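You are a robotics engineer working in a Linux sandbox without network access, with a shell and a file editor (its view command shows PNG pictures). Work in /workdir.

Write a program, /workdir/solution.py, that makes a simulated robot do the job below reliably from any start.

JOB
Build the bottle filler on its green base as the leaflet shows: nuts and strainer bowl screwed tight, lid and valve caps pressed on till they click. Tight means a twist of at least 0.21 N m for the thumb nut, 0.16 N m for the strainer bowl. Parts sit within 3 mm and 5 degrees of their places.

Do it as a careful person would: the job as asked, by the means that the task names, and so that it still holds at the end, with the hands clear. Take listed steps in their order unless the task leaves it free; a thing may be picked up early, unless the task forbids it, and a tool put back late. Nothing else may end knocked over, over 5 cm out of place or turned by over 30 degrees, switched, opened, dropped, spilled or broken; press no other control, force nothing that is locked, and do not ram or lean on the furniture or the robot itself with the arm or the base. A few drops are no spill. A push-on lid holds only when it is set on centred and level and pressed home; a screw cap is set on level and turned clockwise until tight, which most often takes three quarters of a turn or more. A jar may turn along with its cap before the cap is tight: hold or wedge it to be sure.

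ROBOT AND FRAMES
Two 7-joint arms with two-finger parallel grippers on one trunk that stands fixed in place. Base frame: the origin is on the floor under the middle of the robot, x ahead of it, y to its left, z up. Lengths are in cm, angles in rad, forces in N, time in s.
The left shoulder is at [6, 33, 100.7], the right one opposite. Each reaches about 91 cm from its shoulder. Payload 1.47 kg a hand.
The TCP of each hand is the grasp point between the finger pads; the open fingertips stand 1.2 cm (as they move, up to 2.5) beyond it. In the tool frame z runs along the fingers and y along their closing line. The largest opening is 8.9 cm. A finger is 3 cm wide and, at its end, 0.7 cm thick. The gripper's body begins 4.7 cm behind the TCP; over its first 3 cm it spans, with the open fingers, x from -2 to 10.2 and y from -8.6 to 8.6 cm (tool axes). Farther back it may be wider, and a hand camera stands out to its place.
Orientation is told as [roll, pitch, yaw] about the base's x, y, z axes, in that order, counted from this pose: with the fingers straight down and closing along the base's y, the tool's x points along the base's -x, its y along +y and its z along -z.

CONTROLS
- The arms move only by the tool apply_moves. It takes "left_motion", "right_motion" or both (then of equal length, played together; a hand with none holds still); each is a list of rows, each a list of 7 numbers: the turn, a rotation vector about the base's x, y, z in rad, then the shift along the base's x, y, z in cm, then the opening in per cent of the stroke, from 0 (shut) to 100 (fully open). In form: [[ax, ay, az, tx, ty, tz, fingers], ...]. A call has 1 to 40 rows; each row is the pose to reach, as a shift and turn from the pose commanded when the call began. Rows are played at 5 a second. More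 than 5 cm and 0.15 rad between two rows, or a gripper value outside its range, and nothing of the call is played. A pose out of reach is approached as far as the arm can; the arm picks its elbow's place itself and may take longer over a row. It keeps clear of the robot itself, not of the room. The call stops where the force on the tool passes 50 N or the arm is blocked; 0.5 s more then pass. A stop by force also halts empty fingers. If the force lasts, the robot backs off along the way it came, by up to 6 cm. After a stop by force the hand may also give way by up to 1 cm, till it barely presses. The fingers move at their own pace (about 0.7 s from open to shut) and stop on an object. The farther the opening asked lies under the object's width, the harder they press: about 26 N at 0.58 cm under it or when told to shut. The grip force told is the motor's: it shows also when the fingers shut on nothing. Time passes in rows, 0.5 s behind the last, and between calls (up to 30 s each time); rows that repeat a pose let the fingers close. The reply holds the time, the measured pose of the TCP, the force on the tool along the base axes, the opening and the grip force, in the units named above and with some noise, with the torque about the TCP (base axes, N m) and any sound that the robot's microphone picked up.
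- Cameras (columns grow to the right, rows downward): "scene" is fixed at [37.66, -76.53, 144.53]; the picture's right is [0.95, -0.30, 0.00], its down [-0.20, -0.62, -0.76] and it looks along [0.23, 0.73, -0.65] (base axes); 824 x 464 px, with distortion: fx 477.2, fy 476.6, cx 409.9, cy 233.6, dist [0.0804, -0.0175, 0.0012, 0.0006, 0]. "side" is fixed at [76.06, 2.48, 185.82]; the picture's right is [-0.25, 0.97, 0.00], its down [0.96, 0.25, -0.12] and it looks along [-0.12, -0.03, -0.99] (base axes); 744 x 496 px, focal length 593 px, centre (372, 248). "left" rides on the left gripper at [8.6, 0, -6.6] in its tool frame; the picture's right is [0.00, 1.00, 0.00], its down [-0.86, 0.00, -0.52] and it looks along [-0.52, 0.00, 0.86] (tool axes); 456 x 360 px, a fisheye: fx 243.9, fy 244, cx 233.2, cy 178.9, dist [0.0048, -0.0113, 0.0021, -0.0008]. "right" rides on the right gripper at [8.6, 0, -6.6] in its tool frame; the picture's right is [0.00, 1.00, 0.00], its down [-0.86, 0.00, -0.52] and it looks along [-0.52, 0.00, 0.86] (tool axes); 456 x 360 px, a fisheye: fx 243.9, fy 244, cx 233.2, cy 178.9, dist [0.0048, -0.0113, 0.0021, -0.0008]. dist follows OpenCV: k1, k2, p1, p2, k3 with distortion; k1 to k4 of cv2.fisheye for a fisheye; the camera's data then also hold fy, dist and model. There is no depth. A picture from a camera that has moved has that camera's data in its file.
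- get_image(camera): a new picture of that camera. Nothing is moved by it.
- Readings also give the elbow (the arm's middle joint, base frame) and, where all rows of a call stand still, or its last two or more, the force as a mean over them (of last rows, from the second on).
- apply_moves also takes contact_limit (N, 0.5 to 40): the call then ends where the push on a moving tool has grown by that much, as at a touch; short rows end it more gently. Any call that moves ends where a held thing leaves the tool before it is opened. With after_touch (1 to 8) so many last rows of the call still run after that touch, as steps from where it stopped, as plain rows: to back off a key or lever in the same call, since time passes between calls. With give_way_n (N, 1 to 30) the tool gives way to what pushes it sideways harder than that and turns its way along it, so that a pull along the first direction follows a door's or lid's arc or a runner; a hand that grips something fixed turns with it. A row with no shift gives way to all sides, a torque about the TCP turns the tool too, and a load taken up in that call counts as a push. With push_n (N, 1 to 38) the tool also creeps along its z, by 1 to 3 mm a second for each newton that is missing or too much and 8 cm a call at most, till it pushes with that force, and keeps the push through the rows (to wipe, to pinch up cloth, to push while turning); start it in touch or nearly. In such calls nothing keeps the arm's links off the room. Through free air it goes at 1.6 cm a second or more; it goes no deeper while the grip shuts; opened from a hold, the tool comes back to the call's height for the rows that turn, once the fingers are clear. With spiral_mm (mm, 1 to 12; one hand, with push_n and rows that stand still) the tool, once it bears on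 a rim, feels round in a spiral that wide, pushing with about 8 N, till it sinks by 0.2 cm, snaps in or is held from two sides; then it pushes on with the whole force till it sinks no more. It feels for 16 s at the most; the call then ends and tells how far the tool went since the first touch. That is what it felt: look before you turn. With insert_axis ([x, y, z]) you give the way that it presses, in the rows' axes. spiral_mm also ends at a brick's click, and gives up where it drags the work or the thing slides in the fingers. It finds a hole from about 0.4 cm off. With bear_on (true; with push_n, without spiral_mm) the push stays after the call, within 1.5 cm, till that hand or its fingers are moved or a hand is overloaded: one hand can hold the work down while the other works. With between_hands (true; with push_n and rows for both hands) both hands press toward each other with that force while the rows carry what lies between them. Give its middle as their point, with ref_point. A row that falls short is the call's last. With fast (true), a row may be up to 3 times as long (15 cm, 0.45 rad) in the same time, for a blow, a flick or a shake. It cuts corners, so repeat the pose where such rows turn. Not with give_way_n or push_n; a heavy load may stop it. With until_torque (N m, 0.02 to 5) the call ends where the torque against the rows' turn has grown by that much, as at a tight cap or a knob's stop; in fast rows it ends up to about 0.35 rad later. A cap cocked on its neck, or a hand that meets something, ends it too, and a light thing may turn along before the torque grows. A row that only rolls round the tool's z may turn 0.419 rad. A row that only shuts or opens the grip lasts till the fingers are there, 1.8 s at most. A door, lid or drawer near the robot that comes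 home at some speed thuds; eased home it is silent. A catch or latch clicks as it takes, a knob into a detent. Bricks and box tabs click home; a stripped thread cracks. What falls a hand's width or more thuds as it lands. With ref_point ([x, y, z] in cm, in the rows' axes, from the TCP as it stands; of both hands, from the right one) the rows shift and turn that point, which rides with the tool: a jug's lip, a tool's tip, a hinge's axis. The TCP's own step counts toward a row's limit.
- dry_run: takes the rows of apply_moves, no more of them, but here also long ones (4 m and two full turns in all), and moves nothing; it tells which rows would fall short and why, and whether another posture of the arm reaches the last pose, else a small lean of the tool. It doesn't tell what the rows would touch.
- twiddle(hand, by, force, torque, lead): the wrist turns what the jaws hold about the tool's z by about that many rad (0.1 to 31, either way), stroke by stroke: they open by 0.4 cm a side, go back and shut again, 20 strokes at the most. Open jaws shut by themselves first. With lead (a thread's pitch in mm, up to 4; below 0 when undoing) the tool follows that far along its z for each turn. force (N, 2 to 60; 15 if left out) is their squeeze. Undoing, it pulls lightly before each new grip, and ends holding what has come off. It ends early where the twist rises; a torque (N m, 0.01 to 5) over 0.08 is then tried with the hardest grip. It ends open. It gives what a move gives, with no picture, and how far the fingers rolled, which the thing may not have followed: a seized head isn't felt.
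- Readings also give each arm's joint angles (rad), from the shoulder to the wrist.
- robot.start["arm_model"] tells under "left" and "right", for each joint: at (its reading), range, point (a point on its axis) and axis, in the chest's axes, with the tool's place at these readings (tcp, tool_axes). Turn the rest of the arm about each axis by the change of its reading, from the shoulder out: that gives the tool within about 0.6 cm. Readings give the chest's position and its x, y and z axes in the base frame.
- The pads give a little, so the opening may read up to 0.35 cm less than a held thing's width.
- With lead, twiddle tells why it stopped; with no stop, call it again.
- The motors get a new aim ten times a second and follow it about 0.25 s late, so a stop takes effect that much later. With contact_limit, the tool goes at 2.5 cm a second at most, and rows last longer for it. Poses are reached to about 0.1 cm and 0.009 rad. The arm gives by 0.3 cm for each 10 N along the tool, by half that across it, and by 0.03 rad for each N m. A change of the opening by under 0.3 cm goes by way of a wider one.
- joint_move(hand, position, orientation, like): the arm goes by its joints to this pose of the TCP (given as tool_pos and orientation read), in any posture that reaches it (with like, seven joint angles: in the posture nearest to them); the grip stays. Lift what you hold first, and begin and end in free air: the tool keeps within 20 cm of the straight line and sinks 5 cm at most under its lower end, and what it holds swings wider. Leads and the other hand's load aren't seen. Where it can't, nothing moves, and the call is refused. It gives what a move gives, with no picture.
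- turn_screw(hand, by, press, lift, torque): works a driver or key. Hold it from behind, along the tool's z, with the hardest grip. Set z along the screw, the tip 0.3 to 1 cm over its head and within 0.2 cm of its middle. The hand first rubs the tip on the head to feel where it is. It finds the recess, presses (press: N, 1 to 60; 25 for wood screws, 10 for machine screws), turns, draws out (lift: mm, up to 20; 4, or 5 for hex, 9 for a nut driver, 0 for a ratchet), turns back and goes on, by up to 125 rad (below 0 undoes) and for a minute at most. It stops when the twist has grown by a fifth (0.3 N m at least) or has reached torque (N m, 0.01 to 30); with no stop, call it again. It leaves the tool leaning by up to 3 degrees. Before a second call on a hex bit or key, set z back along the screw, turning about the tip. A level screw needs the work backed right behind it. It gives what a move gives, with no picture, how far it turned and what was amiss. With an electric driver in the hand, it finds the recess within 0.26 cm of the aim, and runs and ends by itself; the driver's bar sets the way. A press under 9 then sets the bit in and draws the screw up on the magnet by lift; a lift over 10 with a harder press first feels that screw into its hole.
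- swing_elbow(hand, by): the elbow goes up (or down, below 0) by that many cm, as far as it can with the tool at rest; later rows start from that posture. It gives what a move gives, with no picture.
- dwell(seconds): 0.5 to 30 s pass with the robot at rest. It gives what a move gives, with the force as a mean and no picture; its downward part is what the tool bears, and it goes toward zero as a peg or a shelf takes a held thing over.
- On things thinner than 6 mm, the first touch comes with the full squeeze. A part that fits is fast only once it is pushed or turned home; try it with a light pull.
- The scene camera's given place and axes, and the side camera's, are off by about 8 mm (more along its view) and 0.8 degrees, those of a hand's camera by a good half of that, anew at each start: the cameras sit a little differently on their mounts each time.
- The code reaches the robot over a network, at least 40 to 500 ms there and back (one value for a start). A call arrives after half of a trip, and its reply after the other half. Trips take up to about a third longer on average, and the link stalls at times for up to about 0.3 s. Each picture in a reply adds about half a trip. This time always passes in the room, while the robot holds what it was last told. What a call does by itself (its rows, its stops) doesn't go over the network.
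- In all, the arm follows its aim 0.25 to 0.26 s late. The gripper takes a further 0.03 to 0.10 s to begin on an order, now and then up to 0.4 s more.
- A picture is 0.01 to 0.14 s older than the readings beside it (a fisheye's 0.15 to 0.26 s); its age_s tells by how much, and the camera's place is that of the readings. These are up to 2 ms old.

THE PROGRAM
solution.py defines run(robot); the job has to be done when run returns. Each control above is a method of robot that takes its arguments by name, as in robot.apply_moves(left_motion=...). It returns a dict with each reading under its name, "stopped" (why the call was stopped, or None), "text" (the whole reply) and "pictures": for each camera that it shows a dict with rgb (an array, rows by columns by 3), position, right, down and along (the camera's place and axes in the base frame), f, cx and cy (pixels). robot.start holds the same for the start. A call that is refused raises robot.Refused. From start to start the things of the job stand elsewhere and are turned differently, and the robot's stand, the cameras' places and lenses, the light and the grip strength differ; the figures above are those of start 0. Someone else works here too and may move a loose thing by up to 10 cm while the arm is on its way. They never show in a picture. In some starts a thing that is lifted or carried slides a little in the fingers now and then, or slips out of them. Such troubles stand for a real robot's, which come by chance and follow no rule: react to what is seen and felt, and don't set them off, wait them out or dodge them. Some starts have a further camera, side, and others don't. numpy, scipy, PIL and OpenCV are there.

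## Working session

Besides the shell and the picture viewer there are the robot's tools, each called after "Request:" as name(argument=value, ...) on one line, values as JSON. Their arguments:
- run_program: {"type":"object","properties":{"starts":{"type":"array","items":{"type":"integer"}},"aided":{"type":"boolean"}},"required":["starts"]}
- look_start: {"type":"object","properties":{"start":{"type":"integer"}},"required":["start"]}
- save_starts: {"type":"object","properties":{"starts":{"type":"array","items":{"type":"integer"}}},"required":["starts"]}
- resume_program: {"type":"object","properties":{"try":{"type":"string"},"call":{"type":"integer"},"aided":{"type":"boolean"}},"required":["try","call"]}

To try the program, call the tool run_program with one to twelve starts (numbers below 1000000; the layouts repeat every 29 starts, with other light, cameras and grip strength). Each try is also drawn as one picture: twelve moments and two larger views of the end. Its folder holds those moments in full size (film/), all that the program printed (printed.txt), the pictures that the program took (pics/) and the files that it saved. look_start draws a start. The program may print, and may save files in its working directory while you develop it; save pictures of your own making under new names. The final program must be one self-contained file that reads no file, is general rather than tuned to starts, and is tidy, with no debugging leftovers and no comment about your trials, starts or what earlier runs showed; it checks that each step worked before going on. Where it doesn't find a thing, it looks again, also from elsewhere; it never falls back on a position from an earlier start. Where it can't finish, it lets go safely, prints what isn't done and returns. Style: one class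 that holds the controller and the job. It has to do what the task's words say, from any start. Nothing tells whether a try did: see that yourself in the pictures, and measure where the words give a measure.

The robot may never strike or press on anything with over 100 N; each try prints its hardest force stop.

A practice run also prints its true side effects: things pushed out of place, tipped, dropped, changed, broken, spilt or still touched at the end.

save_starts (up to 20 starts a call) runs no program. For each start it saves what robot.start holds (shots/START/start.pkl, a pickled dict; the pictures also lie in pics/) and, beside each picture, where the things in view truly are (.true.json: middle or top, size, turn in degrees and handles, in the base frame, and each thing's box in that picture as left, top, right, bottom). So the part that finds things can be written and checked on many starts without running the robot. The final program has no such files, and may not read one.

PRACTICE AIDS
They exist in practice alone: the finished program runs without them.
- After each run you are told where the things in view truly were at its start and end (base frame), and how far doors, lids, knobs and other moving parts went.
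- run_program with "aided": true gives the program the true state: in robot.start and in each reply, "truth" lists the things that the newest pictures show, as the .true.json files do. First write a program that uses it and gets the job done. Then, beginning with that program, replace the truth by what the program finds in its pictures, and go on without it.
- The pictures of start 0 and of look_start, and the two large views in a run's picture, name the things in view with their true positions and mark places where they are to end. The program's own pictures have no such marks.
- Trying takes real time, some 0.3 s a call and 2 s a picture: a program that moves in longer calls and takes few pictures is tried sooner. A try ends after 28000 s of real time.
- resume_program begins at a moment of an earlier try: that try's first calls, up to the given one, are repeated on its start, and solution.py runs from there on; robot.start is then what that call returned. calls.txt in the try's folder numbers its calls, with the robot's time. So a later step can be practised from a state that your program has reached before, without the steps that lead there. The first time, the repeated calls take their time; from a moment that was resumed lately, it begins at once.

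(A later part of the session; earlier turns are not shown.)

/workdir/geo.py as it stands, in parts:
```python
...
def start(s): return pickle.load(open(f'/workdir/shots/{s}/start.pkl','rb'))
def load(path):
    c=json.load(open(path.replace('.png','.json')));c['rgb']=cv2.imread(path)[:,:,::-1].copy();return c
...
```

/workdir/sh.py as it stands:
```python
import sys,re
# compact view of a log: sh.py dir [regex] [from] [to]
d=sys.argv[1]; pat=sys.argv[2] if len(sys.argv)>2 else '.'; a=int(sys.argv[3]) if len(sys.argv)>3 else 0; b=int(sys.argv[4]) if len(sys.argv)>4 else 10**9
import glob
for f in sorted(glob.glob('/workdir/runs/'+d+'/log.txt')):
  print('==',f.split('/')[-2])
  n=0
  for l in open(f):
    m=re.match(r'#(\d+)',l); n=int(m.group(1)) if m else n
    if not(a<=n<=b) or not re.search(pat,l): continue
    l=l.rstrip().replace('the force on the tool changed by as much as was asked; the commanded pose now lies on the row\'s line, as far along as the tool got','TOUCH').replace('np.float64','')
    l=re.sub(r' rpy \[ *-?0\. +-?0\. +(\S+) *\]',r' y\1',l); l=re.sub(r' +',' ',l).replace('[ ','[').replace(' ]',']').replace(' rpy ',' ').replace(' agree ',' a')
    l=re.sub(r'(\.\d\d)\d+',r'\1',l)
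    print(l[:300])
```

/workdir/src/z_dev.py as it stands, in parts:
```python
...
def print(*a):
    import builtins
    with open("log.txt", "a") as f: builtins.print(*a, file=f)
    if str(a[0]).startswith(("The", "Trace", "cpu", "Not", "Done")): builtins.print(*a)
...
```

```bash
cd /workdir; python3 sh.py '019_start2[134]' 'inspected|pressed|gripped|placed' | cut -c1-230
```

```text
== 019_start21
#60 117s gripped 5.59 22.80 drip pan [56.21 31.02 74.03] [0. -0.1 -3.7] {T[-0.01 -0.02 -0.03] y-4 t0} [[56.19 31.02 74.04] [0.2 -0.1 -3.7] a0.80 n 135]
#75 138s placed drip pan [69.49 -2.49 75.03] y0. {T[0.01 -0.01 -0.03] y0 t0} [[69.45 -2.45 75.03] y0.1 a0.99 n 170] [[69.45 -2.45 75.05] [-0.1 0. 0.1] a0.99 n 170] [69.48 -2.48 75.03] y0.
#83 149s gripped 4.83 23.10 bottle nest [65.99 34.4 74.03] [-0. 0.1 7.9] {T[0.01 0. -0.03] y8 t0} [[65.97 34.39 74.02] [0.1 0.1 7.9] a0.88 n 143]
#98 169s placed bottle nest [69.49 -2.45 75.43] y0.1 {T[0.01 0.05 -0.03] y0 t0} [[69.48 -2.44 75.43] y-0.1 a0.95 n 184] [[69.47 -2.43 75.39] [0.1 0.1 -0.1] a0.96 n 184] [69.46 -2.46 75.43] y0.1
#106 185s gripped 2.98 22.50 bottle [76.28 22.38 74.03] y0.2 {T[0.02 0.02 -0.03] y-4 t0} [[76.29 22.37 73.97] [-0. -0.2 0.2] a0.85 n 108]
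#121 205s placed bottle [69.45 -7.99 75.83] y-0.1 {T[0.05 -0.01 -0.03] y-35 t0} [[69.45 -8.04 75.83] y-0.1 a0.81 n 112] [[69.53 -8.06 76.04] [0.3 -0.3 -0.1] a0.87 n 114] [69.47 -7.95 75.83] y-0.1
#129 220s gripped 2.99 22.70 bottle [73.66 34.25 74.03] [0.3 -0.1 0.2] {T[-0.06 -0.03 -0.03] y-17 t0} [[73.58 34.27 73.96] [0.3 0.1 0.2] a0.87 n 109]
#144 242s placed bottle [69.5 -2.44 75.83] y-0.1 {T[0. 0.04 -0.03] y-57 t0} [[69.45 -2.37 75.83] y-0.1 a0.85 n 112] [[69.48 -2.42 76.07] [0.4 0.1 -0.1] a0.86 n 114] [69.48 -2.45 75.83] y-0.1
#152 256s gripped 2.96 22.40 bottle [79.1 40.65 74.03] [0.1 0. -0.2] {T[0. -0.04 -0.03] y17 t0} [[79.08 40.63 73.98] [0.1 0.1 -0.2] a0.87 n 105]
#167 278s placed bottle [69.55 3.01 75.83] y-0.1 {T[0.05 -0.11 -0.03] y-53 t0} [[69.6 2.96 75.83] y-0.1 a0.77 n 112] [[69.62 2.9 76.07] [0.4 0.2 -0.1] a0.82 n 113] [69.48 3.05 75.83] y-0.1
#175 292s gripped 3.02 22.80 thumb nut [80.07 14.47 74.03] [0.2 -0. -0.4] {T[0.03 0.03 0.02] y9 t0} [[80.13 14.45 74.11] [0.2 0.2 -0.4] a0.78 n 65]
#190 309s placed thumb nut [65.5 25.48 74.03] y0. {T[-0. 0.02 -0.08] y10 t0} [[65.52 25.46 74.03] y0. a0.80 n 85] [[65.53 25.44 74.07] [-0.6 0.3 -0.] a0.81 n 85] [65.5 25.5 74.03] y0.
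#200 327s gripped 3.09 27.60 thumb nut [78.2 -0.01 74.03] [-0.2 -0.1 -0.1] {T[0.01 0.01 0.02] y-29 t1} [[78.12 -0.09 73.91] [-1.3 1.2 -0.1] a0.72 n 67]
#216 351s placed thumb nut [62.5 -46.96 74.03] y0. {T[-0. 0.06 -0.08] y-29 t0} [[62.56 -46.93 74.03] y0. a0.76 n 82] [[62.6 -46.91 74.08] [0.4 -1.1 -0.] a0.79 n 82] [62.5 -47. 74.03] y0.
#224 365s gripped 2.46 24.70 column [73.07 -27.64 74.63] y3.6 {T[-0.06 -0.06 -0.03] y4 t0} [[73.11 -27.7 74.35] [0.6 -0. 3.6] a0.87 n 79]
#240 395s placed column [69.5 14.51 75.03] y0. {T[0. 0.09 -0.03] y-90 t0} [[69.5 14.51 75.03] y0.2 a0.90 n 115] [[69.32 14.59 74.8] [0.3 0.8 0.3] a0.89 n 114] [69.47 14.52 75.03] y0.
#248 408s gripped 2.47 22.50 column [72.96 -22.47 74.63] y0.4 {T[0.04 -0.03 -0.03] y0 t0} [[73.23 -22.52 74.46] [-0. -2. 0.4] a0.77 n 71]
#263 429s placed column [69.48 -12.46 75.03] y0. {T[0.02 0.06 -0.03] y0 t0} [[69.47 -12.46 75.03] y0.2 a0.81 n 111] [[69.65 -12.38 74.67] [0.3 -1.5 0.2] a0.94 n 111] [69.48 -12.48 75.03] y0.
#273 446s gripped 3.61 25.00 manifold [58.8 5.19 74.03] [0. 0.1 5.5] {T[-0.01 0.01 -0.03] y5 t0} [[58.79 5.15 74.11] [-0.8 0.1 5.5] a0.75 n 130]
#289 469s placed manifold [69.5 1.04 88.03] y-0. {T[-0. -0.04 -0.03] y0 t0} [[69.49 1.02 88.03] y0. a0.90 n 217] [[69.51 0.99 88.12] [0.1 -0.6 0.] a0.88 n 217] [69.48 1.03 88.03] y-0.
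#298 484s gripped 3.02 25.20 thumb nut [65.53 25.49 74.03] [-0.2 0. 0.3] {T[-0.03 0.01 0.02] y10 t1} [[65.42 25.49 73.94] [-0.2 0.5 0.3] a0.75 n 72]
#323 680s placed thumb nut [69.48 14.49 90.58] y0.2 {T[0.02 0.01 -0.03] y-20 t0} [[69.43 14.52 90.58] y0.2 a0.67 n 94] [[69.47 14.52 90.59] [0. -2.3 0.2] a0.83 n 94] [69.49 14.52 90.58] y0.2
#333 694s gripped 3.05 24.20 thumb nut [62.5 -46.77 74.03] [0.1 -0. 0.2] {T[-0. -0.03 0.02] y-29 t1} [[62.33 -46.79 73.9] [0.1 1.3 0.2] a0.82 n 74]
#358 893s placed thumb nut [69.49 -12.45 90.58] y0.2 {T[0.01 -0.05 -0.03] y-54 t0} [[69.46 -12.51 90.58] y0.2 a0.65 n 94] [[69.44 -12.51 90.54] [0.1 -2.2 0.2] a0.82 n 94] [69.47 -12.46 90.58] y0.2
#368 911s gripped 5.21 22.50 strainer bowl [56.65 -17.19 74.03] [-0.1 0. -0.] [[56.72 -17.22 74.16] [-0.2 -0.4 -0.] a0.83 n 197]
#391 1034s placed strainer bowl [69.51 8.81 90.58] y0. [[69.53 8.83 90.58] y0. a0.72 n 215] [[69.73 8.82 90.73] [-0.2 -1.7 0.] a0.79 n 216] [69.48 8.77 90.58] y0.
#401 1051s gripped 4.38 24.80 strainer [59.75 -31.07 74.03] [-0.2 -0. -0.1] {T[0.05 -0.03 -0.03] y-11 t0} [[59.58 -31.12 74.04] [-0.2 2.8 -0.1] a0.90 n 153]
#416 1073s placed strainer [69.57 8.85 92.53] y0. {T[0.13 -0.05 -0.03] y20 t0} [[69.68 8.8 92.53] y0. a0.83 n 183] [[69.64 8.79 92.67] [-0.5 1.6 0.] a0.89 n 182] [69.51 8.81 93.88] y0.
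#424 1087s gripped 5.74 22.40 lid [56.88 -39.5 74.03] [0.3 0. -0.] [[56.88 -39.53 74.05] [0.4 -0.8 -0.1] a0.68 n 151]
#437 1108s pressed lid [69.65 8.93 95.73] [0.2 -0.5 19.8] [-2.2, -0.6, 7.1] 22.50
#438 1110s pressed lid [69.67 8.9 95.62] [0.4 -1. 19.8] [-1.3, -1.4, 11.7] 22.90
#442 1115s placed lid [69.59 8.86 95.68] y0. [[69.66 8.86 95.68] y0. a0.78 n 166] [[69.67 8.85 95.72] [-1. 0.3 0.] a0.81 n 166] [69.51 8.81 95.68] y0.
#450 1134s gripped 2.56 21.10 spout [73.07 -32.67 75.03] [0. 0.1 -0.] {T[0.02 -0.03 -0.03] y0 t0} [[73.08 -32.64 74.85] [0.6 -0. -0.] a0.82 n 60]
#466 1161s placed spout [69.52 3.03 84.58] y0. {T[-0.02 -0.03 0.02] y0 t0} [[69.59 3.04 84.58] y0. a0.88 n 84] [[69.57 3.02 84.55] [-0.1 0.2 0.] a0.89 n 74] [69.48 3.02 84.58] y0.
#474 1180s gripped 2.61 24.30 spout [73.05 -37.44 75.03] [-0. -0.1 -0.2] {T[-0.05 -0.06 -0.03] y0 t0} [[73.06 -37.48 74.95] [0.1 -0.2 -0.2] a0.82 n 61]
#490 1207s placed spout [69.5 -2.47 84.58] y0. {T[-0. -0.03 0.02] y-10 t0} [[69.55 -2.49 84.58] y0. a0.87 n 84] [[69.56 -2.48 84.73] [-0.3 0.2 0.] a0.87 n 84] [69.48 -2.48 84.58] y0.
#498 1220s gripped 2.60 24.60 spout [73.03 -42.28 75.03] [-0.2 -0.1 -0.1] {T[-0.02 -0.03 -0.03] y0 t0} [[73.07 -42.28 75.09] [-0.3 0.1 -0.1] a0.82 n 57]
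#514 1246s placed spout [69.52 -7.99 84.58] y0. {T[-0.02 -0.01 0.02] y50 t0} [[69.56 -7.98 84.58] y0. a0.89 n 85] [[69.66 -7.93 84.58] [0.6 -0.8 0.] a0.88 n 85] [69.49 -7.98 84.58] y0.
#522 1269s gripped 2.97 22.50 valve cap [66.8 -35.06 74.03] y-0.3 {T[-3.2 11.56 -0.03] y8 t0} [[66.83 -35.08 73.95] [0.2 -1.4 -0.3] a0.78 n 51]
#537 1291s placed valve cap [69.56 3.04 91.98] y0. [[69.59 3.07 91.98] y0. a0.88 n 72] [[69.59 3.07 91.99] [-0.1 0.2 0.] a0.86 n 72] [69.55 3.03 91.98] y0.
#545 1315s gripped 2.95 27.50 valve cap [63.61 -23.45 74.03] y-0.2 {T[-0.01 -0.05 -0.03] y8 t0} [[63.64 -23.57 73.89] [-0.1 0. -0.2] a0.77 n 57]
#560 1336s placed valve cap [69.57 -2.46 91.98] y0. {T[0.03 -0.04 0.02] y-21 t0} [[69.66 -2.49 91.98] y0. a0.78 n 79] [[69.65 -2.49 91.99] [0.5 -0.2 0.] a0.76 n 79] [69.52 -2.49 91.98] y0.
#568 1354s gripped 2.99 23.40 valve cap [63.99 -17.98 74.03] y-0.1 {T[0.01 -0.02 -0.03] y-33 t0} [[64.02 -18.04 73.88] [1. 0. -0.1] a0.70 n 56]
#584 1378s placed valve cap [69.56 -7.89 91.98] y0. {T[0.04 -0.11 0.02] y-43 t0} [[69.62 -7.96 91.98] y0. a0.81 n 74] [[69.63 -7.91 92.05] [0.4 0.2 0.] a0.82 n 74] [69.53 -7.98 91.98] y0.
#594 1395s inspected column [69.5 14.51 75.03] y0.2 {T[-0. -0.01 -0.03] y268 t0} [[69.44 14.52 75.03] y0.2 a0.84 n 74]
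#594 1395s inspected column [69.47 -12.46 75.03] y0.2 {T[0.03 -0.04 -0.03] y-2 t0} [[69.49 -12.38 75.03] y0.2 a0.86 n 74]
#594 1395s inspected spout [69.56 -7.98 84.58] y0. {T[0.04 -0.02 0.02] y50 t0} [[69.54 -7.97 84.68] y0. a0.87 n 97]
#594 1395s inspected spout [69.55 -2.49 84.58] y0. {T[0.05 -0.01 0.02] y-11 t0} [[69.57 -2.49 84.67] y0. a0.84 n 96]
#594 1395s inspected spout [69.59 3.04 84.58] y0. {T[-0.09 0.06 0.02] y1 t0} [[69.55 3.06 84.62] y0. a0.90 n 94]
#594 1395s inspected drip pan [69.45 -2.45 75.03] y0.1 {T[0.05 -0.05 -0.03] y0 t0} [[69.78 -2.44 75.12] y0.1 a0.83 n 156]
#594 1395s inspected bottle nest [69.48 -2.44 75.43] y-0.1 {T[0.02 -0.06 -0.03] y0 t0} [[69.45 -2.52 75.51] y-0.1 a0.73 n 256]
#594 1395s inspected manifold [69.49 1.02 88.03] y0. {T[0.11 0.08 -0.03] y0 t0} [[69.64 1.07 88.04] y0. a0.90 n 137]
#594 1395s inspected strainer bowl [69.53 8.83 90.58] y0. [[69.52 8.87 90.72] y0. a0.77 n 155]
#594 1395s inspected lid [69.66 8.86 95.68] y0. [[69.53 8.85 95.63] y0. a0.88 n 336]
#594 1395s inspected strainer [69.68 8.8 92.53] y0. {T[0.02 0. -0.03] y20 t0} [[69.68 8.8 92.53] y0. a0.00 n 0]
#594 1395s inspected bottle [69.6 2.96 75.83] y-0.1 {T[-0. -0.06 -0.03] y-53 t0} [[69.61 2.97 76.02] y-0.1 a0.83 n 204]
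#594 1395s inspected bottle [69.45 -8.04 75.83] y-0.1 {T[0.05 -0.06 -0.03] y-35 t0} [[69.43 -8.04 76.03] y-0.1 a0.83 n 212]
#594 1395s inspected bottle [69.45 -2.37 75.83] y-0.1 {T[0.05 -0.13 -0.03] y-57 t0} [[69.48 -2.44 76.09] y-0.1 a0.84 n 212]
#594 1395s inspected thumb nut [69.46 -12.51 90.58] y0.2 {T[0.04 0.01 -0.03] y-54 t0} [[69.52 -12.48 90.65] y0.2 a0.87 n 195]
#594 1395s inspected thumb nut [69.43 14.52 90.58] y0.2 {T[0.07 -0.02 -0.03] y-19 t0} [[69.48 14.52 90.66] y0.2 a0.83 n 165]
#594 1395s inspected valve cap [69.66 -2.49 91.98] y0. {T[-0.06 -0.01 0.02] y-21 t0} [[69.56 -2.46 91.97] y0. a0.88 n 171]
#594 1395s inspected valve cap [69.59 3.07 91.98] y0. {T[0.01 -5.57 0.02] y-21 t0} [[69.54 3.08 91.96] y0. a0.88 n 170]
#594 1395s inspected valve cap [69.62 -7.96 91.98] y0. {T[-0.02 -0.04 0.02] y-43 t0} [[69.5 -7.94 92.02] y0. a0.81 n 172]
== 019_start23
#60 124s gripped 5.59 22.50 drip pan [56.34 35.41 73.99] [0. -0.1 -2.4] {T[0.06 -0.01 0.01] y-2 t0} [[56.3 35.42 74.01] [-0. -0.1 -2.4] a0.72 n 150]
#75 145s placed drip pan [69.53 -2.51 74.99] y-0. {T[-0.03 0.11 0.01] y0 t0} [[69.46 -2.45 74.99] y0.1 a0.98 n 170] [[69.48 -2.45 75.06] [-0.1 -0.7 0.] a0.98 n 170] [69.48 -2.47 74.99] y-0.
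#83 156s gripped 4.77 23.80 bottle nest [64.97 34.49 73.99] [-0. 0.1 5.5] {T[-0.07 0.01 0.01] y6 t0} [[64.94 34.48 74.] [0.1 0.1 5.5] a0.84 n 164]
#98 177s placed bottle nest [69.49 -2.47 75.39] y0.1 {T[0.01 0.07 0.01] y0 t0} [[69.47 -2.5 75.39] y-0.2 a0.89 n 184] [[69.48 -2.48 75.35] [0.4 -0.3 -0.1] a0.87 n 184] [69.47 -2.46 75.39] y0.1
#106 194s gripped 2.99 22.70 bottle [72.31 41.12 73.99] [-0.3 0. -0.2] {T[-0.02 -0.04 0.01] y27 t0} [[72.26 41.11 73.97] [-0.2 0.5 -0.3] a0.79 n 108]
#121 217s placed bottle [69.46 -8.03 75.79] y-0.2 {T[-0.06 -0.07 0.01] y-3 t0} [[69.45 -8.07 75.79] y-0.2 a0.79 n 112] [[69.52 -8.11 76.09] [0.4 0.2 -0.2] a0.84 n 112] [69.46 -7.99 75.79] y-0.2
#129 233s gripped 2.96 22.00 bottle [76.74 23.21 73.99] [-0.1 0. 0.2] {T[-0.04 -0.02 0.01] y-6 t0} [[76.7 23.21 73.97] [-0.1 0.1 0.2] a0.85 n 105]
#144 256s placed bottle [69.49 -2.51 75.79] y-0.2 {T[0.01 0.01 0.01] y-46 t0} [[69.5 -2.5 75.79] y-0.2 a0.71 n 112] [[69.57 -2.56 76.17] [0.8 0.5 -0.2] a0.82 n 115] [69.47 -2.49 75.79] y-0.2
#152 271s gripped 2.97 22.10 bottle [73.88 30.56 73.99] y0. {T[-0.08 0.04 0.01] y5 t0} [[73.81 30.57 73.97] [0.2 0.3 0.] a0.82 n 108]
#167 294s placed bottle [69.52 2.99 75.79] y-0.2 {T[-0.02 0.01 0.01] y-25 t0} [[69.47 3.02 75.79] y-0.2 a0.79 n 111] [[69.56 2.98 76.06] [0.8 -0.1 -0.2] a0.82 n 114] [69.48 3.01 75.79] y-0.2
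#175 308s gripped 3.03 21.40 thumb nut [82.71 10.1 73.99] [0.2 -0. 0.1] {T[-0.01 0.01 0.06] y2 t0} [[82.77 10.08 74.04] [0.3 0.7 0.1] a0.77 n 61]
#190 327s placed thumb nut [65.54 25.5 73.99] y0. {T[0.06 0. -0.04] y2 t0} [[65.6 25.45 73.99] y0. a0.83 n 82] [[65.6 25.45 74.03] [0.1 0.2 0.] a0.83 n 82] [65.5 25.5 73.99] y0.
#200 347s gripped 3.05 23.70 thumb nut [80.65 -5.77 73.99] [0.2 0.1 0.2] {T[-0.05 -0.02 0.06] y-23 t0} [[80.68 -5.77 74.03] [-0. 0.3 0.2] a0.69 n 64]
#216 371s placed thumb nut [65.53 -49.47 73.99] y0. {T[-0.03 -0.03 -0.04] y-23 t0} [[65.57 -49.47 73.99] y0. a0.77 n 83] [[65.55 -49.48 73.91] [0.5 -0.3 -0.] a0.81 n 83] [65.5 -49.5 73.99] y0.
#224 386s gripped 2.53 22.90 column [73.03 -27.66 74.59] y2.6 {T[-0.03 -0.04 0.01] y3 t0} [[73.05 -27.75 74.4] [-0.1 0. 2.6] a0.85 n 78]
#242 422s placed column [69.52 14.55 74.99] y-0. {T[-0.02 0.05 0.01] y-90 t0} [[69.47 14.55 74.99] y0.3 a0.80 n 116] [[69.4 14.58 75.04] [0.1 0.5 0.5] a0.84 n 116] [69.49 14.53 74.99] y-0.
#250 436s gripped 2.51 27.70 column [72.97 -22.51 74.59] [-0.3 0. 0.4] {T[0.03 0.07 0.01] y0 t0} [[73.39 -22.53 74.43] [-0.3 -2.5 0.4] a0.83 n 72]
#265 458s placed column [69.48 -12.48 74.99] y-0. {T[0.02 -0.02 0.01] y0 t0} [[69.48 -12.46 74.99] y0. a0.84 n 112] [[69.51 -12.5 74.71] [-0.2 -0.7 0.2] a0.88 n 112] [69.48 -12.47 74.99] y-0.
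#273 472s gripped 3.62 23.70 manifold [60.43 2.15 73.99] [0. 0.1 1.7] {T[-0.03 0.05 0.01] y2 t0} [[60.47 2.15 74.03] [0. 0.1 1.7] a0.68 n 142]
#289 498s placed manifold [69.49 1.03 87.99] y-0. {T[0.01 -0.03 0.01] y0 t0} [[69.54 1.05 87.99] y-0.3 a0.86 n 220] [[69.56 1.07 88.06] [-0.2 -0.2 -0.3] a0.85 n 220] [69.48 1.04 87.99] y-0.
#299 514s gripped 3.08 23.50 thumb nut [65.63 25.44 73.99] [-0.2 0. 0.1] {T[-0.03 -0.04 0.06] y3 t1} [[65.53 25.43 73.93] [-0.2 -2.3 0.1] a0.82 n 74]
#324 714s placed thumb nut [69.5 14.54 90.54] y0.3 {T[0. -0.04 0.01] y-27 t0} [[69.51 14.5 90.54] y0.3 a0.66 n 94] [[69.46 14.5 90.5] [-0. -2.3 0.3] a0.80 n 94] [69.48 14.54 90.54] y0.3
#334 729s gripped 3.08 27.30 thumb nut [65.52 -49.47 73.99] [0.3 0. -0.2] {T[-0.02 -0.03 0.06] y-23 t1} [[65.45 -49.47 73.91] [0.3 -2. -0.2] a0.85 n 74]
#359 929s placed thumb nut [69.52 -12.46 90.54] y0. {T[-0.02 -0.04 0.01] y-46 t0} [[69.48 -12.48 90.54] y0. a0.67 n 93] [[69.47 -12.48 90.49] [-0.1 -2.2 0.] a0.81 n 94] [69.48 -12.46 90.54] y0.
#367 943s gripped 5.17 22.10 strainer bowl [58.27 -21.11 73.99] [-0.1 0.1 0.] [[58.3 -21.17 74.1] [0. 0.3 0.] a0.75 n 194]
#382 962s placed strainer bowl [56.49 -11.99 73.99] y0. [[56.52 -12. 73.99] y0. a0.63 n 219] [[56.62 -12. 74.02] [-0.3 -2. 0.] a0.79 n 219] [56.5 -12. 73.99] y0.
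#392 978s gripped 5.16 22.20 strainer bowl [56.49 -11.99 73.99] [0.1 -0.1 0.2] [[56.51 -12.06 74.13] [0.4 0.1 0.2] a0.79 n 194]
#415 1099s placed strainer bowl [69.54 8.78 90.54] y-0.3 [[69.57 8.79 90.54] y-0.3 a0.69 n 213] [[69.67 8.8 90.72] [0.3 -1.9 -0.3] a0.75 n 217] [69.55 8.79 90.54] y-0.3
#425 1116s gripped 4.44 24.00 strainer [59.08 -33.67 73.99] [0.2 0. -0.1] {T[-0.08 -0.03 0.01] y-3 t0} [[58.9 -33.68 73.98] [0.2 2.7 -0.1] a0.88 n 155]
#441 1142s placed strainer [69.52 8.81 92.49] y-0.3 {T[-0.02 -0.01 0.01] y26 t0} [[69.49 8.86 92.49] y-0.3 a0.88 n 185] [[69.42 8.84 92.59] [-0.3 1.5 -0.3] a0.93 n 185] [69.54 8.78 93.84] y-0.3
#449 1157s gripped 5.76 23.40 lid [56.8 -43.59 73.99] y0. [[56.85 -43.59 74.08] [0.1 -0.7 0.] a0.66 n 151]
#462 1179s pressed lid [69.62 8.87 95.71] [0.1 -0.7 19.7] [-1.0, -0.7, 7.4] 24.20
#463 1182s pressed lid [69.64 8.85 95.59] [0.2 -1.2 19.5] [-1.0, -0.9, 11.8] 23.70
#467 1187s placed lid [69.59 8.82 95.64] y-0.3 [[69.59 8.81 95.64] y-0.3 a0.81 n 167] [[69.58 8.81 95.63] [-0.2 0.4 -0.3] a0.80 n 167] [69.54 8.78 95.64] y-0.3
#475 1210s gripped 2.55 22.80 spout [73.09 -32.61 74.99] [0. 0.1 0.2] {T[0.01 -0.09 0.01] y0 t0} [[73.07 -32.81 74.86] [-1.4 0.3 0.2] a0.93 n 60]
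#491 1238s placed spout [69.54 3.05 84.54] y-0.3 {T[-0.04 -0.05 0.06] y0 t0} [[69.58 3.05 84.54] y-0.3 a0.80 n 84] [[69.53 2.94 84.35] [-0.4 0.1 -0.3] a0.84 n 62] [69.53 3.04 84.54] y-0.3
#499 1254s gripped 2.60 24.30 spout [73.03 -37.42 74.99] [0. 0.1 0.3] {T[-0.04 -0.08 0.01] y0 t0} [[72.98 -37.58 74.98] [-1.2 0.5 0.2] a0.82 n 61]
#515 1283s placed spout [69.54 -2.47 84.54] y-0.3 {T[-0.04 -0.03 0.06] y-11 t0} [[69.57 -2.53 84.54] y-0.3 a0.68 n 84] [[69.56 -2.56 84.43] [0.3 -0.4 -0.3] a0.74 n 62] [69.51 -2.46 84.54] y-0.3
#523 1297s gripped 2.58 24.80 spout [73.06 -42.27 74.99] y-0. {T[-0.06 -0.03 0.01] y0 t0} [[73.18 -41.93 74.97] [3. -1.1 -0.] a0.89 n 56]
#539 1325s placed spout [69.49 -7.98 84.54] y-0.3 {T[0.01 -0.02 0.06] y-1 t0} [[69.54 -7.94 84.54] y-0.3 a0.86 n 85] [[69.55 -8.07 84.52] [-1. -0.1 -0.3] a0.82 n 85] [69.49 -7.96 84.54] y-0.3
#547 1350s gripped 2.94 27.10 valve cap [65.15 -40.85 73.99] [-0.2 -0. -0.2] [[65.11 -40.86 73.89] [-0. -1.1 -0.2] a0.88 n 48]
#562 1373s placed valve cap [69.55 3.03 91.94] y-0.3 [[69.56 3.09 91.94] y-0.3 a0.85 n 73] [[69.56 3.06 91.87] y-0.3 a0.82 n 73] [69.54 3.04 91.94] y-0.3
#570 1394s gripped 2.98 22.60 valve cap [60.92 -26.96 73.99] [0.1 0.1 0.] {T[-0.02 -0.04 0.01] y12 t0} [[60.88 -26.99 73.92] [0.5 -0.6 0.] a0.91 n 57]
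#585 1415s placed valve cap [69.56 -2.49 91.94] y-0.3 {T[0.04 -0.01 0.06] y41 t0} [[69.6 -2.46 91.94] y-0.3 a0.73 n 79] [[69.62 -2.43 92.01] [-0.6 0.6 -0.3] a0.76 n 79] [69.54 -2.51 91.94] y-0.3
#593 1431s gripped 2.96 22.30 valve cap [67.05 -25.61 73.99] [0.1 0. 0.3] {T[-0.05 0.01 0.01] y-8 t0} [[66.98 -25.63 73.89] [0.2 -0.4 0.3] a0.84 n 55]
#608 1454s placed valve cap [69.53 -7.97 91.94] y-0.3 {T[0.07 -0.03 0.06] y62 t0} [[69.57 -7.92 91.94] y-0.3 a0.77 n 78] [[69.57 -7.92 91.93] [-0.2 -0. -0.3] a0.76 n 78] [69.52 -7.95 91.94] y-0.3
#618 1471s inspected column [69.47 14.55 74.99] y0.3 {T[0.03 -0.05 0.01] y269 t0} [[69.54 14.55 74.99] y0.3 a0.86 n 74]
#618 1471s inspected column [69.48 -12.46 74.99] y0. {T[0.02 -0.04 0.01] y-1 t0} [[69.5 -12.34 74.99] y0. a0.81 n 73]
#618 1471s inspected spout [69.54 -7.94 84.54] y-0.3 {T[0.06 -0.06 0.06] y1 t0} [[69.6 -7.97 84.63] y-0.3 a0.83 n 95]
#618 1471s inspected spout [69.57 -2.53 84.54] y-0.3 {T[0.03 0.03 0.06] y-10 t0} [[69.61 -2.56 84.63] y-0.3 a0.83 n 93]
#618 1471s inspected spout [69.58 3.05 84.54] y-0.3 {T[-0.08 -0.05 0.06] y0 t0} [[69.6 3.02 84.6] y-0.3 a0.79 n 94]
#618 1471s inspected drip pan [69.46 -2.45 74.99] y0.1 {T[0.04 -0.05 0.01] y0 t0} [[69.8 -2.38 75.08] y0.1 a0.73 n 158]
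#618 1471s inspected bottle nest [69.47 -2.5 75.39] y-0.2 {T[0.03 0. 0.01] y0 t0} [[69.52 -2.5 75.4] y-0.2 a0.63 n 252]
#618 1471s inspected manifold [69.54 1.05 87.99] y-0.3 {T[-0.04 -0.05 0.01] y0 t0} [[69.56 1.01 88.05] y-0.3 a0.84 n 141]
#618 1471s inspected strainer bowl [69.57 8.79 90.54] y-0.3 [[69.48 8.79 90.67] y-0.3 a0.78 n 152]
#618 1471s inspected lid [69.59 8.81 95.64] y-0.3 [[69.46 8.77 95.6] y-0.3 a0.88 n 336]
#618 1471s inspected strainer [69.49 8.86 92.49] y-0.3 {T[-0.09 -0.06 0.01] y26 t0} [[69.49 8.86 92.49] y-0.3 a0.00 n 0]
#618 1471s inspected bottle [69.45 -8.07 75.79] y-0.2 {T[0.05 -0.03 0.01] y-3 t0} [[69.46 -8.1 75.92] y-0.2 a0.76 n 212]
#618 1471s inspected bottle [69.5 -2.5 75.79] y-0.2 {T[-0. -0. 0.01] y-46 t0} [[69.54 -2.52 75.96] y-0.2 a0.79 n 215]
#618 1471s inspected bottle [69.47 3.02 75.79] y-0.2 {T[0.03 -0.02 0.01] y-25 t0} [[69.51 3.04 75.99] y-0.2 a0.78 n 212]
#618 1471s inspected thumb nut [69.48 -12.48 90.54] y0. {T[0.02 -0.02 0.01] y-46 t0} [[69.57 -12.47 90.6] y0. a0.84 n 189]
#618 1471s inspected thumb nut [69.51 14.5 90.54] y0.3 {T[-0.01 -0. 0.01] y-26 t0} [[69.59 14.53 90.53] y0.3 a0.86 n 166]
#618 1471s inspected valve cap [69.57 -7.92 91.94] y-0.3 {T[0.03 -0.08 0.06] y62 t0} [[69.54 -7.97 91.98] y-0.3 a0.85 n 172]
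#618 1471s inspected valve cap [69.6 -2.46 91.94] y-0.3 {T[0. -0.04 0.06] y41 t0} [[69.58 -2.59 91.93] y-0.3 a0.87 n 172]
#618 1471s inspected valve cap [69.56 3.09 91.94] y-0.3 {T[0.04 -5.59 0.06] y41 t0} [[69.56 3. 91.91] y-0.3 a0.93 n 170]
== 019_start24
#60 113s gripped 5.60 22.60 drip pan [56.28 28.29 74.02] [-0. -0.3 -0.] {T[0.03 0.01 -0.02] y0 t0} [[56.24 28.28 73.98] [-0.3 -0.3 -0.] a0.79 n 149]
#75 132s placed drip pan [69.52 -2.55 75.02] y-0. {T[0.08 -0.05 -0.02] y0 t0} [[69.54 -2.53 75.02] y-0. a0.95 n 170] [[69.53 -2.54 75.05] [-0.2 0.1 -0.] a0.96 n 170] [69.48 -2.52 75.02] y-0.
#83 143s gripped 4.81 23.80 bottle nest [66.78 33.94 74.02] y3. {T[0.02 0.06 -0.02] y3 t0} [[66.74 33.91 74.02] y3. a0.87 n 164]
#98 162s placed bottle nest [69.58 -2.55 75.42] y-0. {T[0.02 -0.05 -0.02] y0 t0} [[69.55 -2.59 75.42] y-0.2 a0.93 n 184] [[69.58 -2.58 75.4] [0.1 -0.9 -0.2] a0.95 n 184] [69.52 -2.53 75.42] y-0.
#106 178s gripped 2.95 27.90 bottle [81.07 33.77 74.02] [0.1 -0. -0.1] {T[-0.06 0.04 -0.02] y22 t0} [[81.04 33.75 73.98] [0.1 -0. -0.1] a0.85 n 108]
#121 197s placed bottle [69.52 -8.03 75.82] y-0.2 {T[-0.02 0.03 -0.02] y-8 t0} [[69.49 -7.99 75.82] y-0.2 a0.82 n 111] [[69.47 -8.02 75.9] [-0.1 0.5 -0.2] a0.83 n 114] [69.51 -8.06 75.82] y-0.2
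#129 213s gripped 2.99 28.10 bottle [75.36 40.59 74.02] [-0.2 0.1 -0.] {T[-0.07 -0.01 -0.02] y0 t0} [[75.3 40.59 73.97] [-0.2 0.1 -0.] a0.85 n 110]
#144 235s placed bottle [69.53 -2.57 75.82] y-0.2 {T[-0.03 -0.03 -0.02] y-46 t0} [[69.48 -2.56 75.82] y-0.2 a0.82 n 111] [[69.51 -2.61 76.07] [0.6 0.1 -0.2] a0.85 n 114] [69.53 -2.56 75.82] y-0.2
#152 249s gripped 2.99 27.30 bottle [72.93 23.52 74.02] [0.2 -0.1 0.1] {T[-0.02 -0.01 -0.02] y-11 t0} [[72.85 23.54 73.96] [0.3 0.1 0.1] a0.89 n 107]
#167 269s placed bottle [69.6 2.91 75.82] y-0.2 {T[0.1 -0.01 -0.02] y-42 t0} [[69.66 2.88 75.82] y-0.2 a0.82 n 111] [[69.63 2.86 75.99] [0.5 0.8 -0.2] a0.85 n 111] [69.54 2.94 75.82] y-0.2
#175 282s gripped 3.01 27.60 thumb nut [80.52 16.83 74.02] [-0.2 0. 0.1] {T[-0.02 -0.04 0.03] y2 t1} [[80.54 16.81 74.05] [-0. 0.9 0.1] a0.76 n 66]
#190 298s placed thumb nut [65.49 25.5 74.02] y0. {T[0.01 -0. -0.07] y3 t0} [[65.5 25.47 74.02] y0. a0.81 n 86] [[65.53 25.47 74.11] [0.4 0.6 0.] a0.84 n 86] [65.5 25.5 74.02] y0.
#200 315s gripped 3.08 23.30 thumb nut [83.34 0.08 74.02] [0.1 0. 0.1] {T[-0.04 0.02 0.03] y-26 t0} [[83.36 0.07 74.06] [0.3 -0.4 0.1] a0.77 n 70]
#216 336s placed thumb nut [56.48 -37.04 74.02] y0. {T[-0.08 -0.06 -0.07] y-46 t0} [[56.45 -37.11 74.02] y0. a0.82 n 84] [[56.46 -37.12 74.18] [-0.1 0.8 -0.] a0.90 n 84] [56.5 -37. 74.02] y0.
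#224 351s gripped 2.53 23.70 column [73.05 -27.73 74.62] y0.9 {T[-0.05 0.03 -0.02] y0 t0} [[73.07 -27.7 74.36] [0.4 0. 0.9] a0.85 n 78]
#242 384s placed column [69.52 14.51 75.02] y-0. {T[-0.02 -0.01 -0.02] y-90 t0} [[69.5 14.53 75.02] y0.2 a0.89 n 115] [[69.39 14.56 74.82] [0.2 0.5 0.3] a0.89 n 115] [69.49 14.48 75.02] y-0.
#250 395s gripped 2.54 22.50 column [72.95 -22.6 74.62] y0.3 {T[0.05 0. -0.02] y0 t1} [[73.6 -22.65 74.63] [-0. -2.4 0.3] a0.80 n 70]
#265 415s placed column [69.48 -12.5 75.02] y-0. {T[0.02 -0. -0.02] y0 t0} [[69.49 -12.49 75.02] y0. a0.86 n 111] [[69.54 -12.45 74.67] [0.1 -0.9 0.] a0.93 n 111] [69.47 -12.52 75.02] y-0.
#275 431s gripped 3.60 23.50 manifold [56.62 2.49 74.02] [0. -0.1 -3.2] {T[-0.01 0.11 -0.02] y-3 t0} [[56.59 2.47 74.] [0.2 -0.1 -3.2] a0.70 n 131]
#291 453s placed manifold [69.49 1.03 88.02] y-0. {T[0.01 0.07 -0.02] y0 t0} [[69.43 1.04 88.02] y-0.3 a0.76 n 218] [[69.45 1.05 88.06] [0.6 -0.4 -0.3] a0.82 n 218] [69.49 1.01 88.02] y-0.
#300 467s gripped 3.07 23.20 thumb nut [65.5 25.47 74.02] [0.2 0. -0.] {T[-0. 0.03 0.03] y3 t1} [[65.41 25.46 73.98] [0.2 1.7 -0.] a0.84 n 74]
#325 661s placed thumb nut [69.51 14.53 90.57] y0.2 {T[-0.01 -0.03 -0.02] y-20 t0} [[69.47 14.48 90.57] y0.2 a0.71 n 94] [[69.49 14.47 90.6] [-0.3 -2.5 0.2] a0.79 n 94] [69.49 14.51 90.57] y0.2
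#335 675s gripped 3.03 27.50 thumb nut [56.43 -37.13 74.02] [-0.1 0. 0.1] {T[-0.03 0.03 0.03] y-45 t0} [[56.43 -37.13 73.98] [-0.1 -2.8 0.1] a0.82 n 72]
#360 871s placed thumb nut [69.49 -12.47 90.57] y0. {T[0.01 -0.03 -0.02] y-73 t0} [[69.51 -12.51 90.57] y0. a0.70 n 94] [[69.54 -12.51 90.57] [0.4 -2.2 0.] a0.83 n 94] [69.49 -12.5 90.57] y0.
#368 885s gripped 5.20 23.00 strainer bowl [57.34 -18.6 74.02] [0.1 -0. -0.] [[57.4 -18.65 74.12] [0.1 0.2 -0.] a0.81 n 195]
#383 899s placed strainer bowl [56.55 -11.98 74.02] y0. [[56.59 -12. 74.02] y0. a0.75 n 218] [[56.72 -12.02 74.07] [-0.5 -1.9 0.] a0.82 n 220] [56.5 -12. 74.02] y0.
#393 915s gripped 5.09 27.40 strainer bowl [56.51 -12.01 74.02] [0.1 -0.1 -0.] [[56.53 -12.07 74.12] [0.4 0.1 -0.] a0.86 n 178]
#416 1033s placed strainer bowl [69.5 8.75 90.57] y-0.3 [[69.53 8.69 90.57] y-0.3 a0.71 n 214] [[69.6 8.7 90.69] [0.1 -0.2 -0.3] a0.82 n 214] [69.48 8.77 90.57] y-0.3
#424 1045s gripped 4.44 23.70 strainer [54.74 -27.97 74.02] [0.1 -0.1 -0.2] {T[-0.03 0.07 -0.02] y-4 t0} [[54.67 -27.92 74.07] [1.5 1. -0.2] a0.91 n 155]
#439 1066s placed strainer [69.56 8.72 92.52] y-0.3 {T[0.04 0.08 -0.02] y6 t0} [[69.57 8.75 92.52] y-0.3 a0.74 n 180] [[69.54 8.78 92.68] [1.5 1.7 -0.3] a0.88 n 180] [69.51 8.71 93.87] y-0.3
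#449 1083s gripped 5.82 25.40 lid [62.7 -45.9 74.02] [0.3 0. 0.3] [[62.73 -45.89 74.07] [0.6 -1.6 0.3] a0.77 n 153]
#462 1103s pressed lid [69.59 8.78 95.68] [0.1 -0.4 19.8] [0.1, -0.3, 6.2] 25.50
#463 1106s pressed lid [69.68 8.78 95.61] [0.2 -0.9 19.8] [-0.9, -2.9, 11.5] 25.20
#467 1110s placed lid [69.6 8.74 95.67] y-0.3 [[69.62 8.74 95.67] y-0.3 a0.78 n 158] [[69.65 8.74 95.78] [-1. -0.6 -0.3] a0.83 n 159] [69.51 8.71 95.67] y-0.3
#475 1130s gripped 2.56 27.90 spout [73.08 -32.68 75.02] y0. {T[0.02 -0.12 -0.02] y0 t0} [[73.08 -32.74 74.99] [-0.3 0.1 0.] a0.90 n 59]
#491 1156s placed spout [69.49 3.03 84.57] y-0.3 {T[0.01 -0.03 0.03] y0 t0} [[69.54 3. 84.57] y-0.3 a0.84 n 85] [[69.53 3. 84.48] [0.2 0. -0.3] a0.86 n 84] [69.46 3.02 84.57] y-0.3
#499 1171s gripped 2.58 23.20 spout [73.04 -37.45 75.02] [0. 0.1 -0.2] {T[-0.04 -0.04 -0.02] y0 t0} [[73.03 -37.53 75.01] [-0.5 0.3 -0.2] a0.92 n 59]
#515 1196s placed spout [69.48 -2.52 84.57] y-0.3 {T[0.02 -0.08 0.03] y-13 t0} [[69.54 -2.58 84.57] y-0.3 a0.87 n 85] [[69.56 -2.54 84.73] [-0.2 0.2 -0.3] a0.87 n 85] [69.44 -2.48 84.57] y-0.3
#523 1209s gripped 2.56 21.90 spout [73.12 -42.38 75.02] [-0.1 -0.1 0.1] {T[-0.02 -0.02 -0.02] y-1 t0} [[73.35 -42.27 74.89] [1.4 -2.7 0.1] a0.93 n 42]
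#539 1234s placed spout [69.5 -7.99 84.57] y-0.3 {T[-0. -0.01 0.03] y39 t0} [[69.58 -8.01 84.57] y-0.3 a0.89 n 85] [[69.63 -8.08 84.5] [-0.5 -0.5 -0.3] a0.89 n 85] [69.42 -7.98 84.57] y-0.3
#547 1255s gripped 2.93 21.70 valve cap [63.89 -21.87 74.02] [-0.3 -0.1 -0.] {T[-0.09 -0.04 -0.02] y9 t0} [[63.82 -21.91 73.87] [-0.3 -0.2 -0.] a0.85 n 48]
#562 1275s placed valve cap [69.55 2.98 91.97] y-0.3 {T[-0.05 -0.08 0.03] y68 t0} [[69.57 2.92 91.97] y-0.3 a0.78 n 73] [[69.57 2.88 91.87] [0.2 -0.2 -0.3] a0.81 n 73] [69.52 2.99 91.97] y-0.3
#570 1293s gripped 2.97 22.80 valve cap [60.55 -30.73 74.02] y-0.2 {T[-0.05 0.03 -0.02] y-8 t0} [[60.49 -30.79 73.89] [-0.1 0.2 -0.2] a0.86 n 56]
#585 1312s placed valve cap [69.54 -2.57 91.97] y-0.3 {T[-0.04 -0.03 0.03] y22 t0} [[69.58 -2.6 91.97] y-0.3 a0.84 n 79] [[69.59 -2.58 91.98] [0.4 -0.1 -0.3] a0.80 n 79] [69.52 -2.56 91.97] y-0.3
#593 1326s gripped 2.97 22.10 valve cap [65.03 -38.26 74.02] [0.1 0.1 0.1] [[64.99 -38.3 73.9] [0.2 -0.1 0.1] a0.89 n 56]
#608 1345s placed valve cap [69.56 -8.04 91.97] y-0.3 {T[-0.06 5.44 0.03] y22 t0} [[69.6 -8.08 91.97] y-0.3 a0.77 n 78] [[69.59 -8.07 91.99] [0.1 0.4 -0.3] a0.78 n 78] [69.54 -8.01 91.97] y-0.3
#618 1362s inspected column [69.5 14.53 75.02] y0.2 {T[0. -0.03 -0.02] y269 t0} [[69.5 14.47 75.02] y0.2 a0.91 n 74]
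#618 1362s inspected column [69.49 -12.49 75.02] y0. {T[0.01 -0.01 -0.02] y-1 t0} [[69.52 -12.43 75.02] y0. a0.90 n 68]
#618 1362s inspected spout [69.58 -8.01 84.57] y-0.3 {T[0.02 -0.09 0.03] y39 t0} [[69.59 -8.1 84.65] y-0.3 a0.92 n 93]
#618 1362s inspected spout [69.54 -2.58 84.57] y-0.3 {T[-0.04 -0.02 0.03] y-13 t0} [[69.54 -2.6 84.62] y-0.3 a0.90 n 92]
#618 1362s inspected spout [69.54 3. 84.57] y-0.3 {T[-0.04 -0.1 0.03] y0 t0} [[69.56 2.9 84.61] y-0.3 a0.87 n 95]
#618 1362s inspected drip pan [69.54 -2.53 75.02] y-0. {T[0.06 0.03 -0.02] y0 t0} [[69.85 -2.52 75.11] y-0. a0.88 n 137]
#618 1362s inspected bottle nest [69.55 -2.59 75.42] y-0.2 {T[0.05 -0.01 -0.02] y0 t0} [[69.62 -2.59 75.5] y-0.2 a0.60 n 255]
#618 1362s inspected manifold [69.43 1.04 88.02] y-0.3 {T[0.17 -0.14 -0.02] y0 t0} [[69.59 0.96 88.08] y-0.3 a0.88 n 139]
#618 1362s inspected strainer bowl [69.53 8.69 90.57] y-0.3 [[69.55 8.71 90.68] y-0.3 a0.85 n 154]
#618 1362s inspected lid [69.62 8.74 95.67] y-0.3 [[69.54 8.7 95.6] y-0.3 a0.90 n 337]
#618 1362s inspected strainer [69.57 8.75 92.52] y-0.3 {T[0.03 0.05 -0.02] y6 t0} [[69.57 8.75 92.52] y-0.3 a0.00 n 0]
#618 1362s inspected bottle [69.49 -7.99 75.82] y-0.2 {T[0.01 -0.11 -0.02] y-8 t0} [[69.51 -8.08 75.98] y-0.2 a0.86 n 207]
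#618 1362s inspected bottle [69.48 -2.56 75.82] y-0.2 {T[0.02 -0.14 -0.02] y-46 t0} [[69.52 -2.65 75.97] y-0.2 a0.82 n 210]
#618 1362s inspected bottle [69.66 2.88 75.82] y-0.2 {T[0.04 0.02 -0.02] y-42 t0} [[69.67 2.92 75.97] y-0.2 a0.87 n 202]
#618 1362s inspected thumb nut [69.51 -12.51 90.57] y0. {T[-0.01 0.01 -0.02] y-72 t0} [[69.52 -12.47 90.63] y0. a0.88 n 188]
#618 1362s inspected thumb nut [69.47 14.48 90.57] y0.2 {T[0.03 0.02 -0.02] y-19 t0} [[69.52 14.46 90.61] y0.2 a0.90 n 166]
#618 1362s inspected valve cap [69.57 2.92 91.97] y-0.3 {T[-0.07 -0.02 0.03] y68 t0} [[69.54 2.85 91.94] y-0.3 a0.84 n 172]
#618 1362s inspected valve cap [69.6 -8.08 91.97] y-0.3 {T[-0.1 5.48 0.03] y22 t0} [[69.54 -8.12 91.98] y-0.3 a0.87 n 173]
#618 1362s inspected valve cap [69.58 -2.6 91.97] y-0.3 {T[-0.08 -0. 0.03] y22 t0} [[69.54 -2.6 91.95] y-0.3 a0.91 n 171]
```

```bash
cd /workdir; ls runs/021_start25 runs/020_start25 runs/019_start25| head -80; python3 - <<'E'
import pickle,numpy as np
np.set_printoptions(suppress=True,precision=2,linewidth=200)
s=pickle.load(open('/workdir/shots/0/start.pkl','rb'))
print(s.keys())
import pprint
pprint.pprint(s['arm_model'])
E
```

```text
runs/019_start25:
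calls.txt
film.png
log.txt
printed.txt
solution.py
state_0051.pkl
state_0071.pkl
state_0075.pkl
state_0096.pkl
state_0100.pkl
state_0119.pkl
state_0123.pkl
state_0142.pkl
state_0146.pkl
state_0165.pkl
state_0169.pkl
state_0188.pkl
state_0214.pkl
state_0218.pkl
state_0240.pkl
state_0244.pkl
state_0266.pkl
state_0270.pkl
state_0292.pkl
truth.pkl
views.pkl

runs/020_start25:
arms.pkl
calls.txt
film
film.png
log.txt
printed.txt
solution.py

runs/021_start25:
arms.pkl
calls.txt
film
film.png
log.txt
printed.txt
solution.py
dict_keys(['stopped', 'text', 'time_s', 'left_tool_pos', 'left_orientation', 'left_wrist_force', 'left_torque', 'left_grip_width', 'left_finger_force', 'left_joint angles', 'left_elbow', 'right_tool_pos', 'right_orientation', 'right_wrist_force', 'right_torque', 'right_grip_width', 'right_finger_force', 'right_joint angles', 'right_elbow', 'chest position', 'chest axes', 'pictures', 'arm_model'])
{'left': {'at': [0.70441,
                 -0.19967,
                 -0.22777,
                 2.02493,
                 -0.04625,
                 1.31144,
                 -2.64836],
          'axis': [[0.0, 0.0, -1.0],
                   [0.6476, 0.762, 0.0],
                   [0.1511, -0.1284, -0.9801],
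                   [0.4623, 0.8856, -0.0448],
                   [-0.8515, 0.4574, 0.2564],
                   [0.4732, 0.8809, 0.0],
                   [0.0, 0.0, 1.0]],
          'point': [[6.0, 33.0, 0.0],
                    [6.0, 33.0, 0.0],
                    [1.57, 36.76, 28.72],
                    [6.16, 34.42, 29.73],
                    [37.24, 18.13, 28.43],
                    [37.24, 18.13, 28.43],
                    [43.94, 14.53, 18.73]],
          'range': [[-3.05433, 3.05433],
                    [-2.02458, 2.05949],
                    [-3.05433, 3.05433],
                    [-0.05236, 3.15905],
                    [-3.05433, 3.05433],
                    [-1.65806, 3.10669],
                    [-3.05433, 3.05433]],
          'slides': [False, False, False, False, False, False, False],
          'tcp': [43.94, 14.53, 3.75],
          'tool_axes': [[-1.0, -0.0003, 0.0],
                        [-0.0003, 1.0, 0.0],
                        [0.0, 0.0, -1.0]]},
 'right': {'at': [1.42367,
                  -0.52831,
                  -0.83287,
                  2.0923,
                  -0.38676,
                  1.43379,
                  -2.42182],
           'axis': [[0.0, 0.0, 1.0],
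                    [-0.9892, 0.1466, 0.0],
                    [-0.0739, -0.4987, 0.8636],
                    [-0.5719, 0.7306, 0.373],
                    [0.7452, 0.6528, -0.1361],
                    [-0.659, 0.7521, -0.0009],
                    [0.0009, -0.0003, -1.0]],
           'point': [[6.0, -33.0, 0.0],
                     [6.0, -33.0, 0.0],
                     [3.84, -47.61, 25.3],
                     [8.12, -45.16, 27.08],
                     [36.31, -24.36, 29.54],
                     [36.31, -24.36, 29.54],
                     [42.03, -19.35, 19.84]],
           'range': [[-3.05433, 3.05433],
                     [-2.02458, 2.05949],
                     [-3.05433, 3.05433],
                     [-0.05236, 3.15905],
                     [-3.05433, 3.05433],
                     [-1.65806, 3.10669],
                     [-3.05433, 3.05433]],
           'slides': [False, False, False, False, False, False, False],
           'tcp': [42.04, -19.35, 4.86],
           'tool_axes': [[-1.0, 0.0002, -0.0009],
                         [0.0002, 1.0, -0.0003],
                         [0.0009, -0.0003, -1.0]]}}
```

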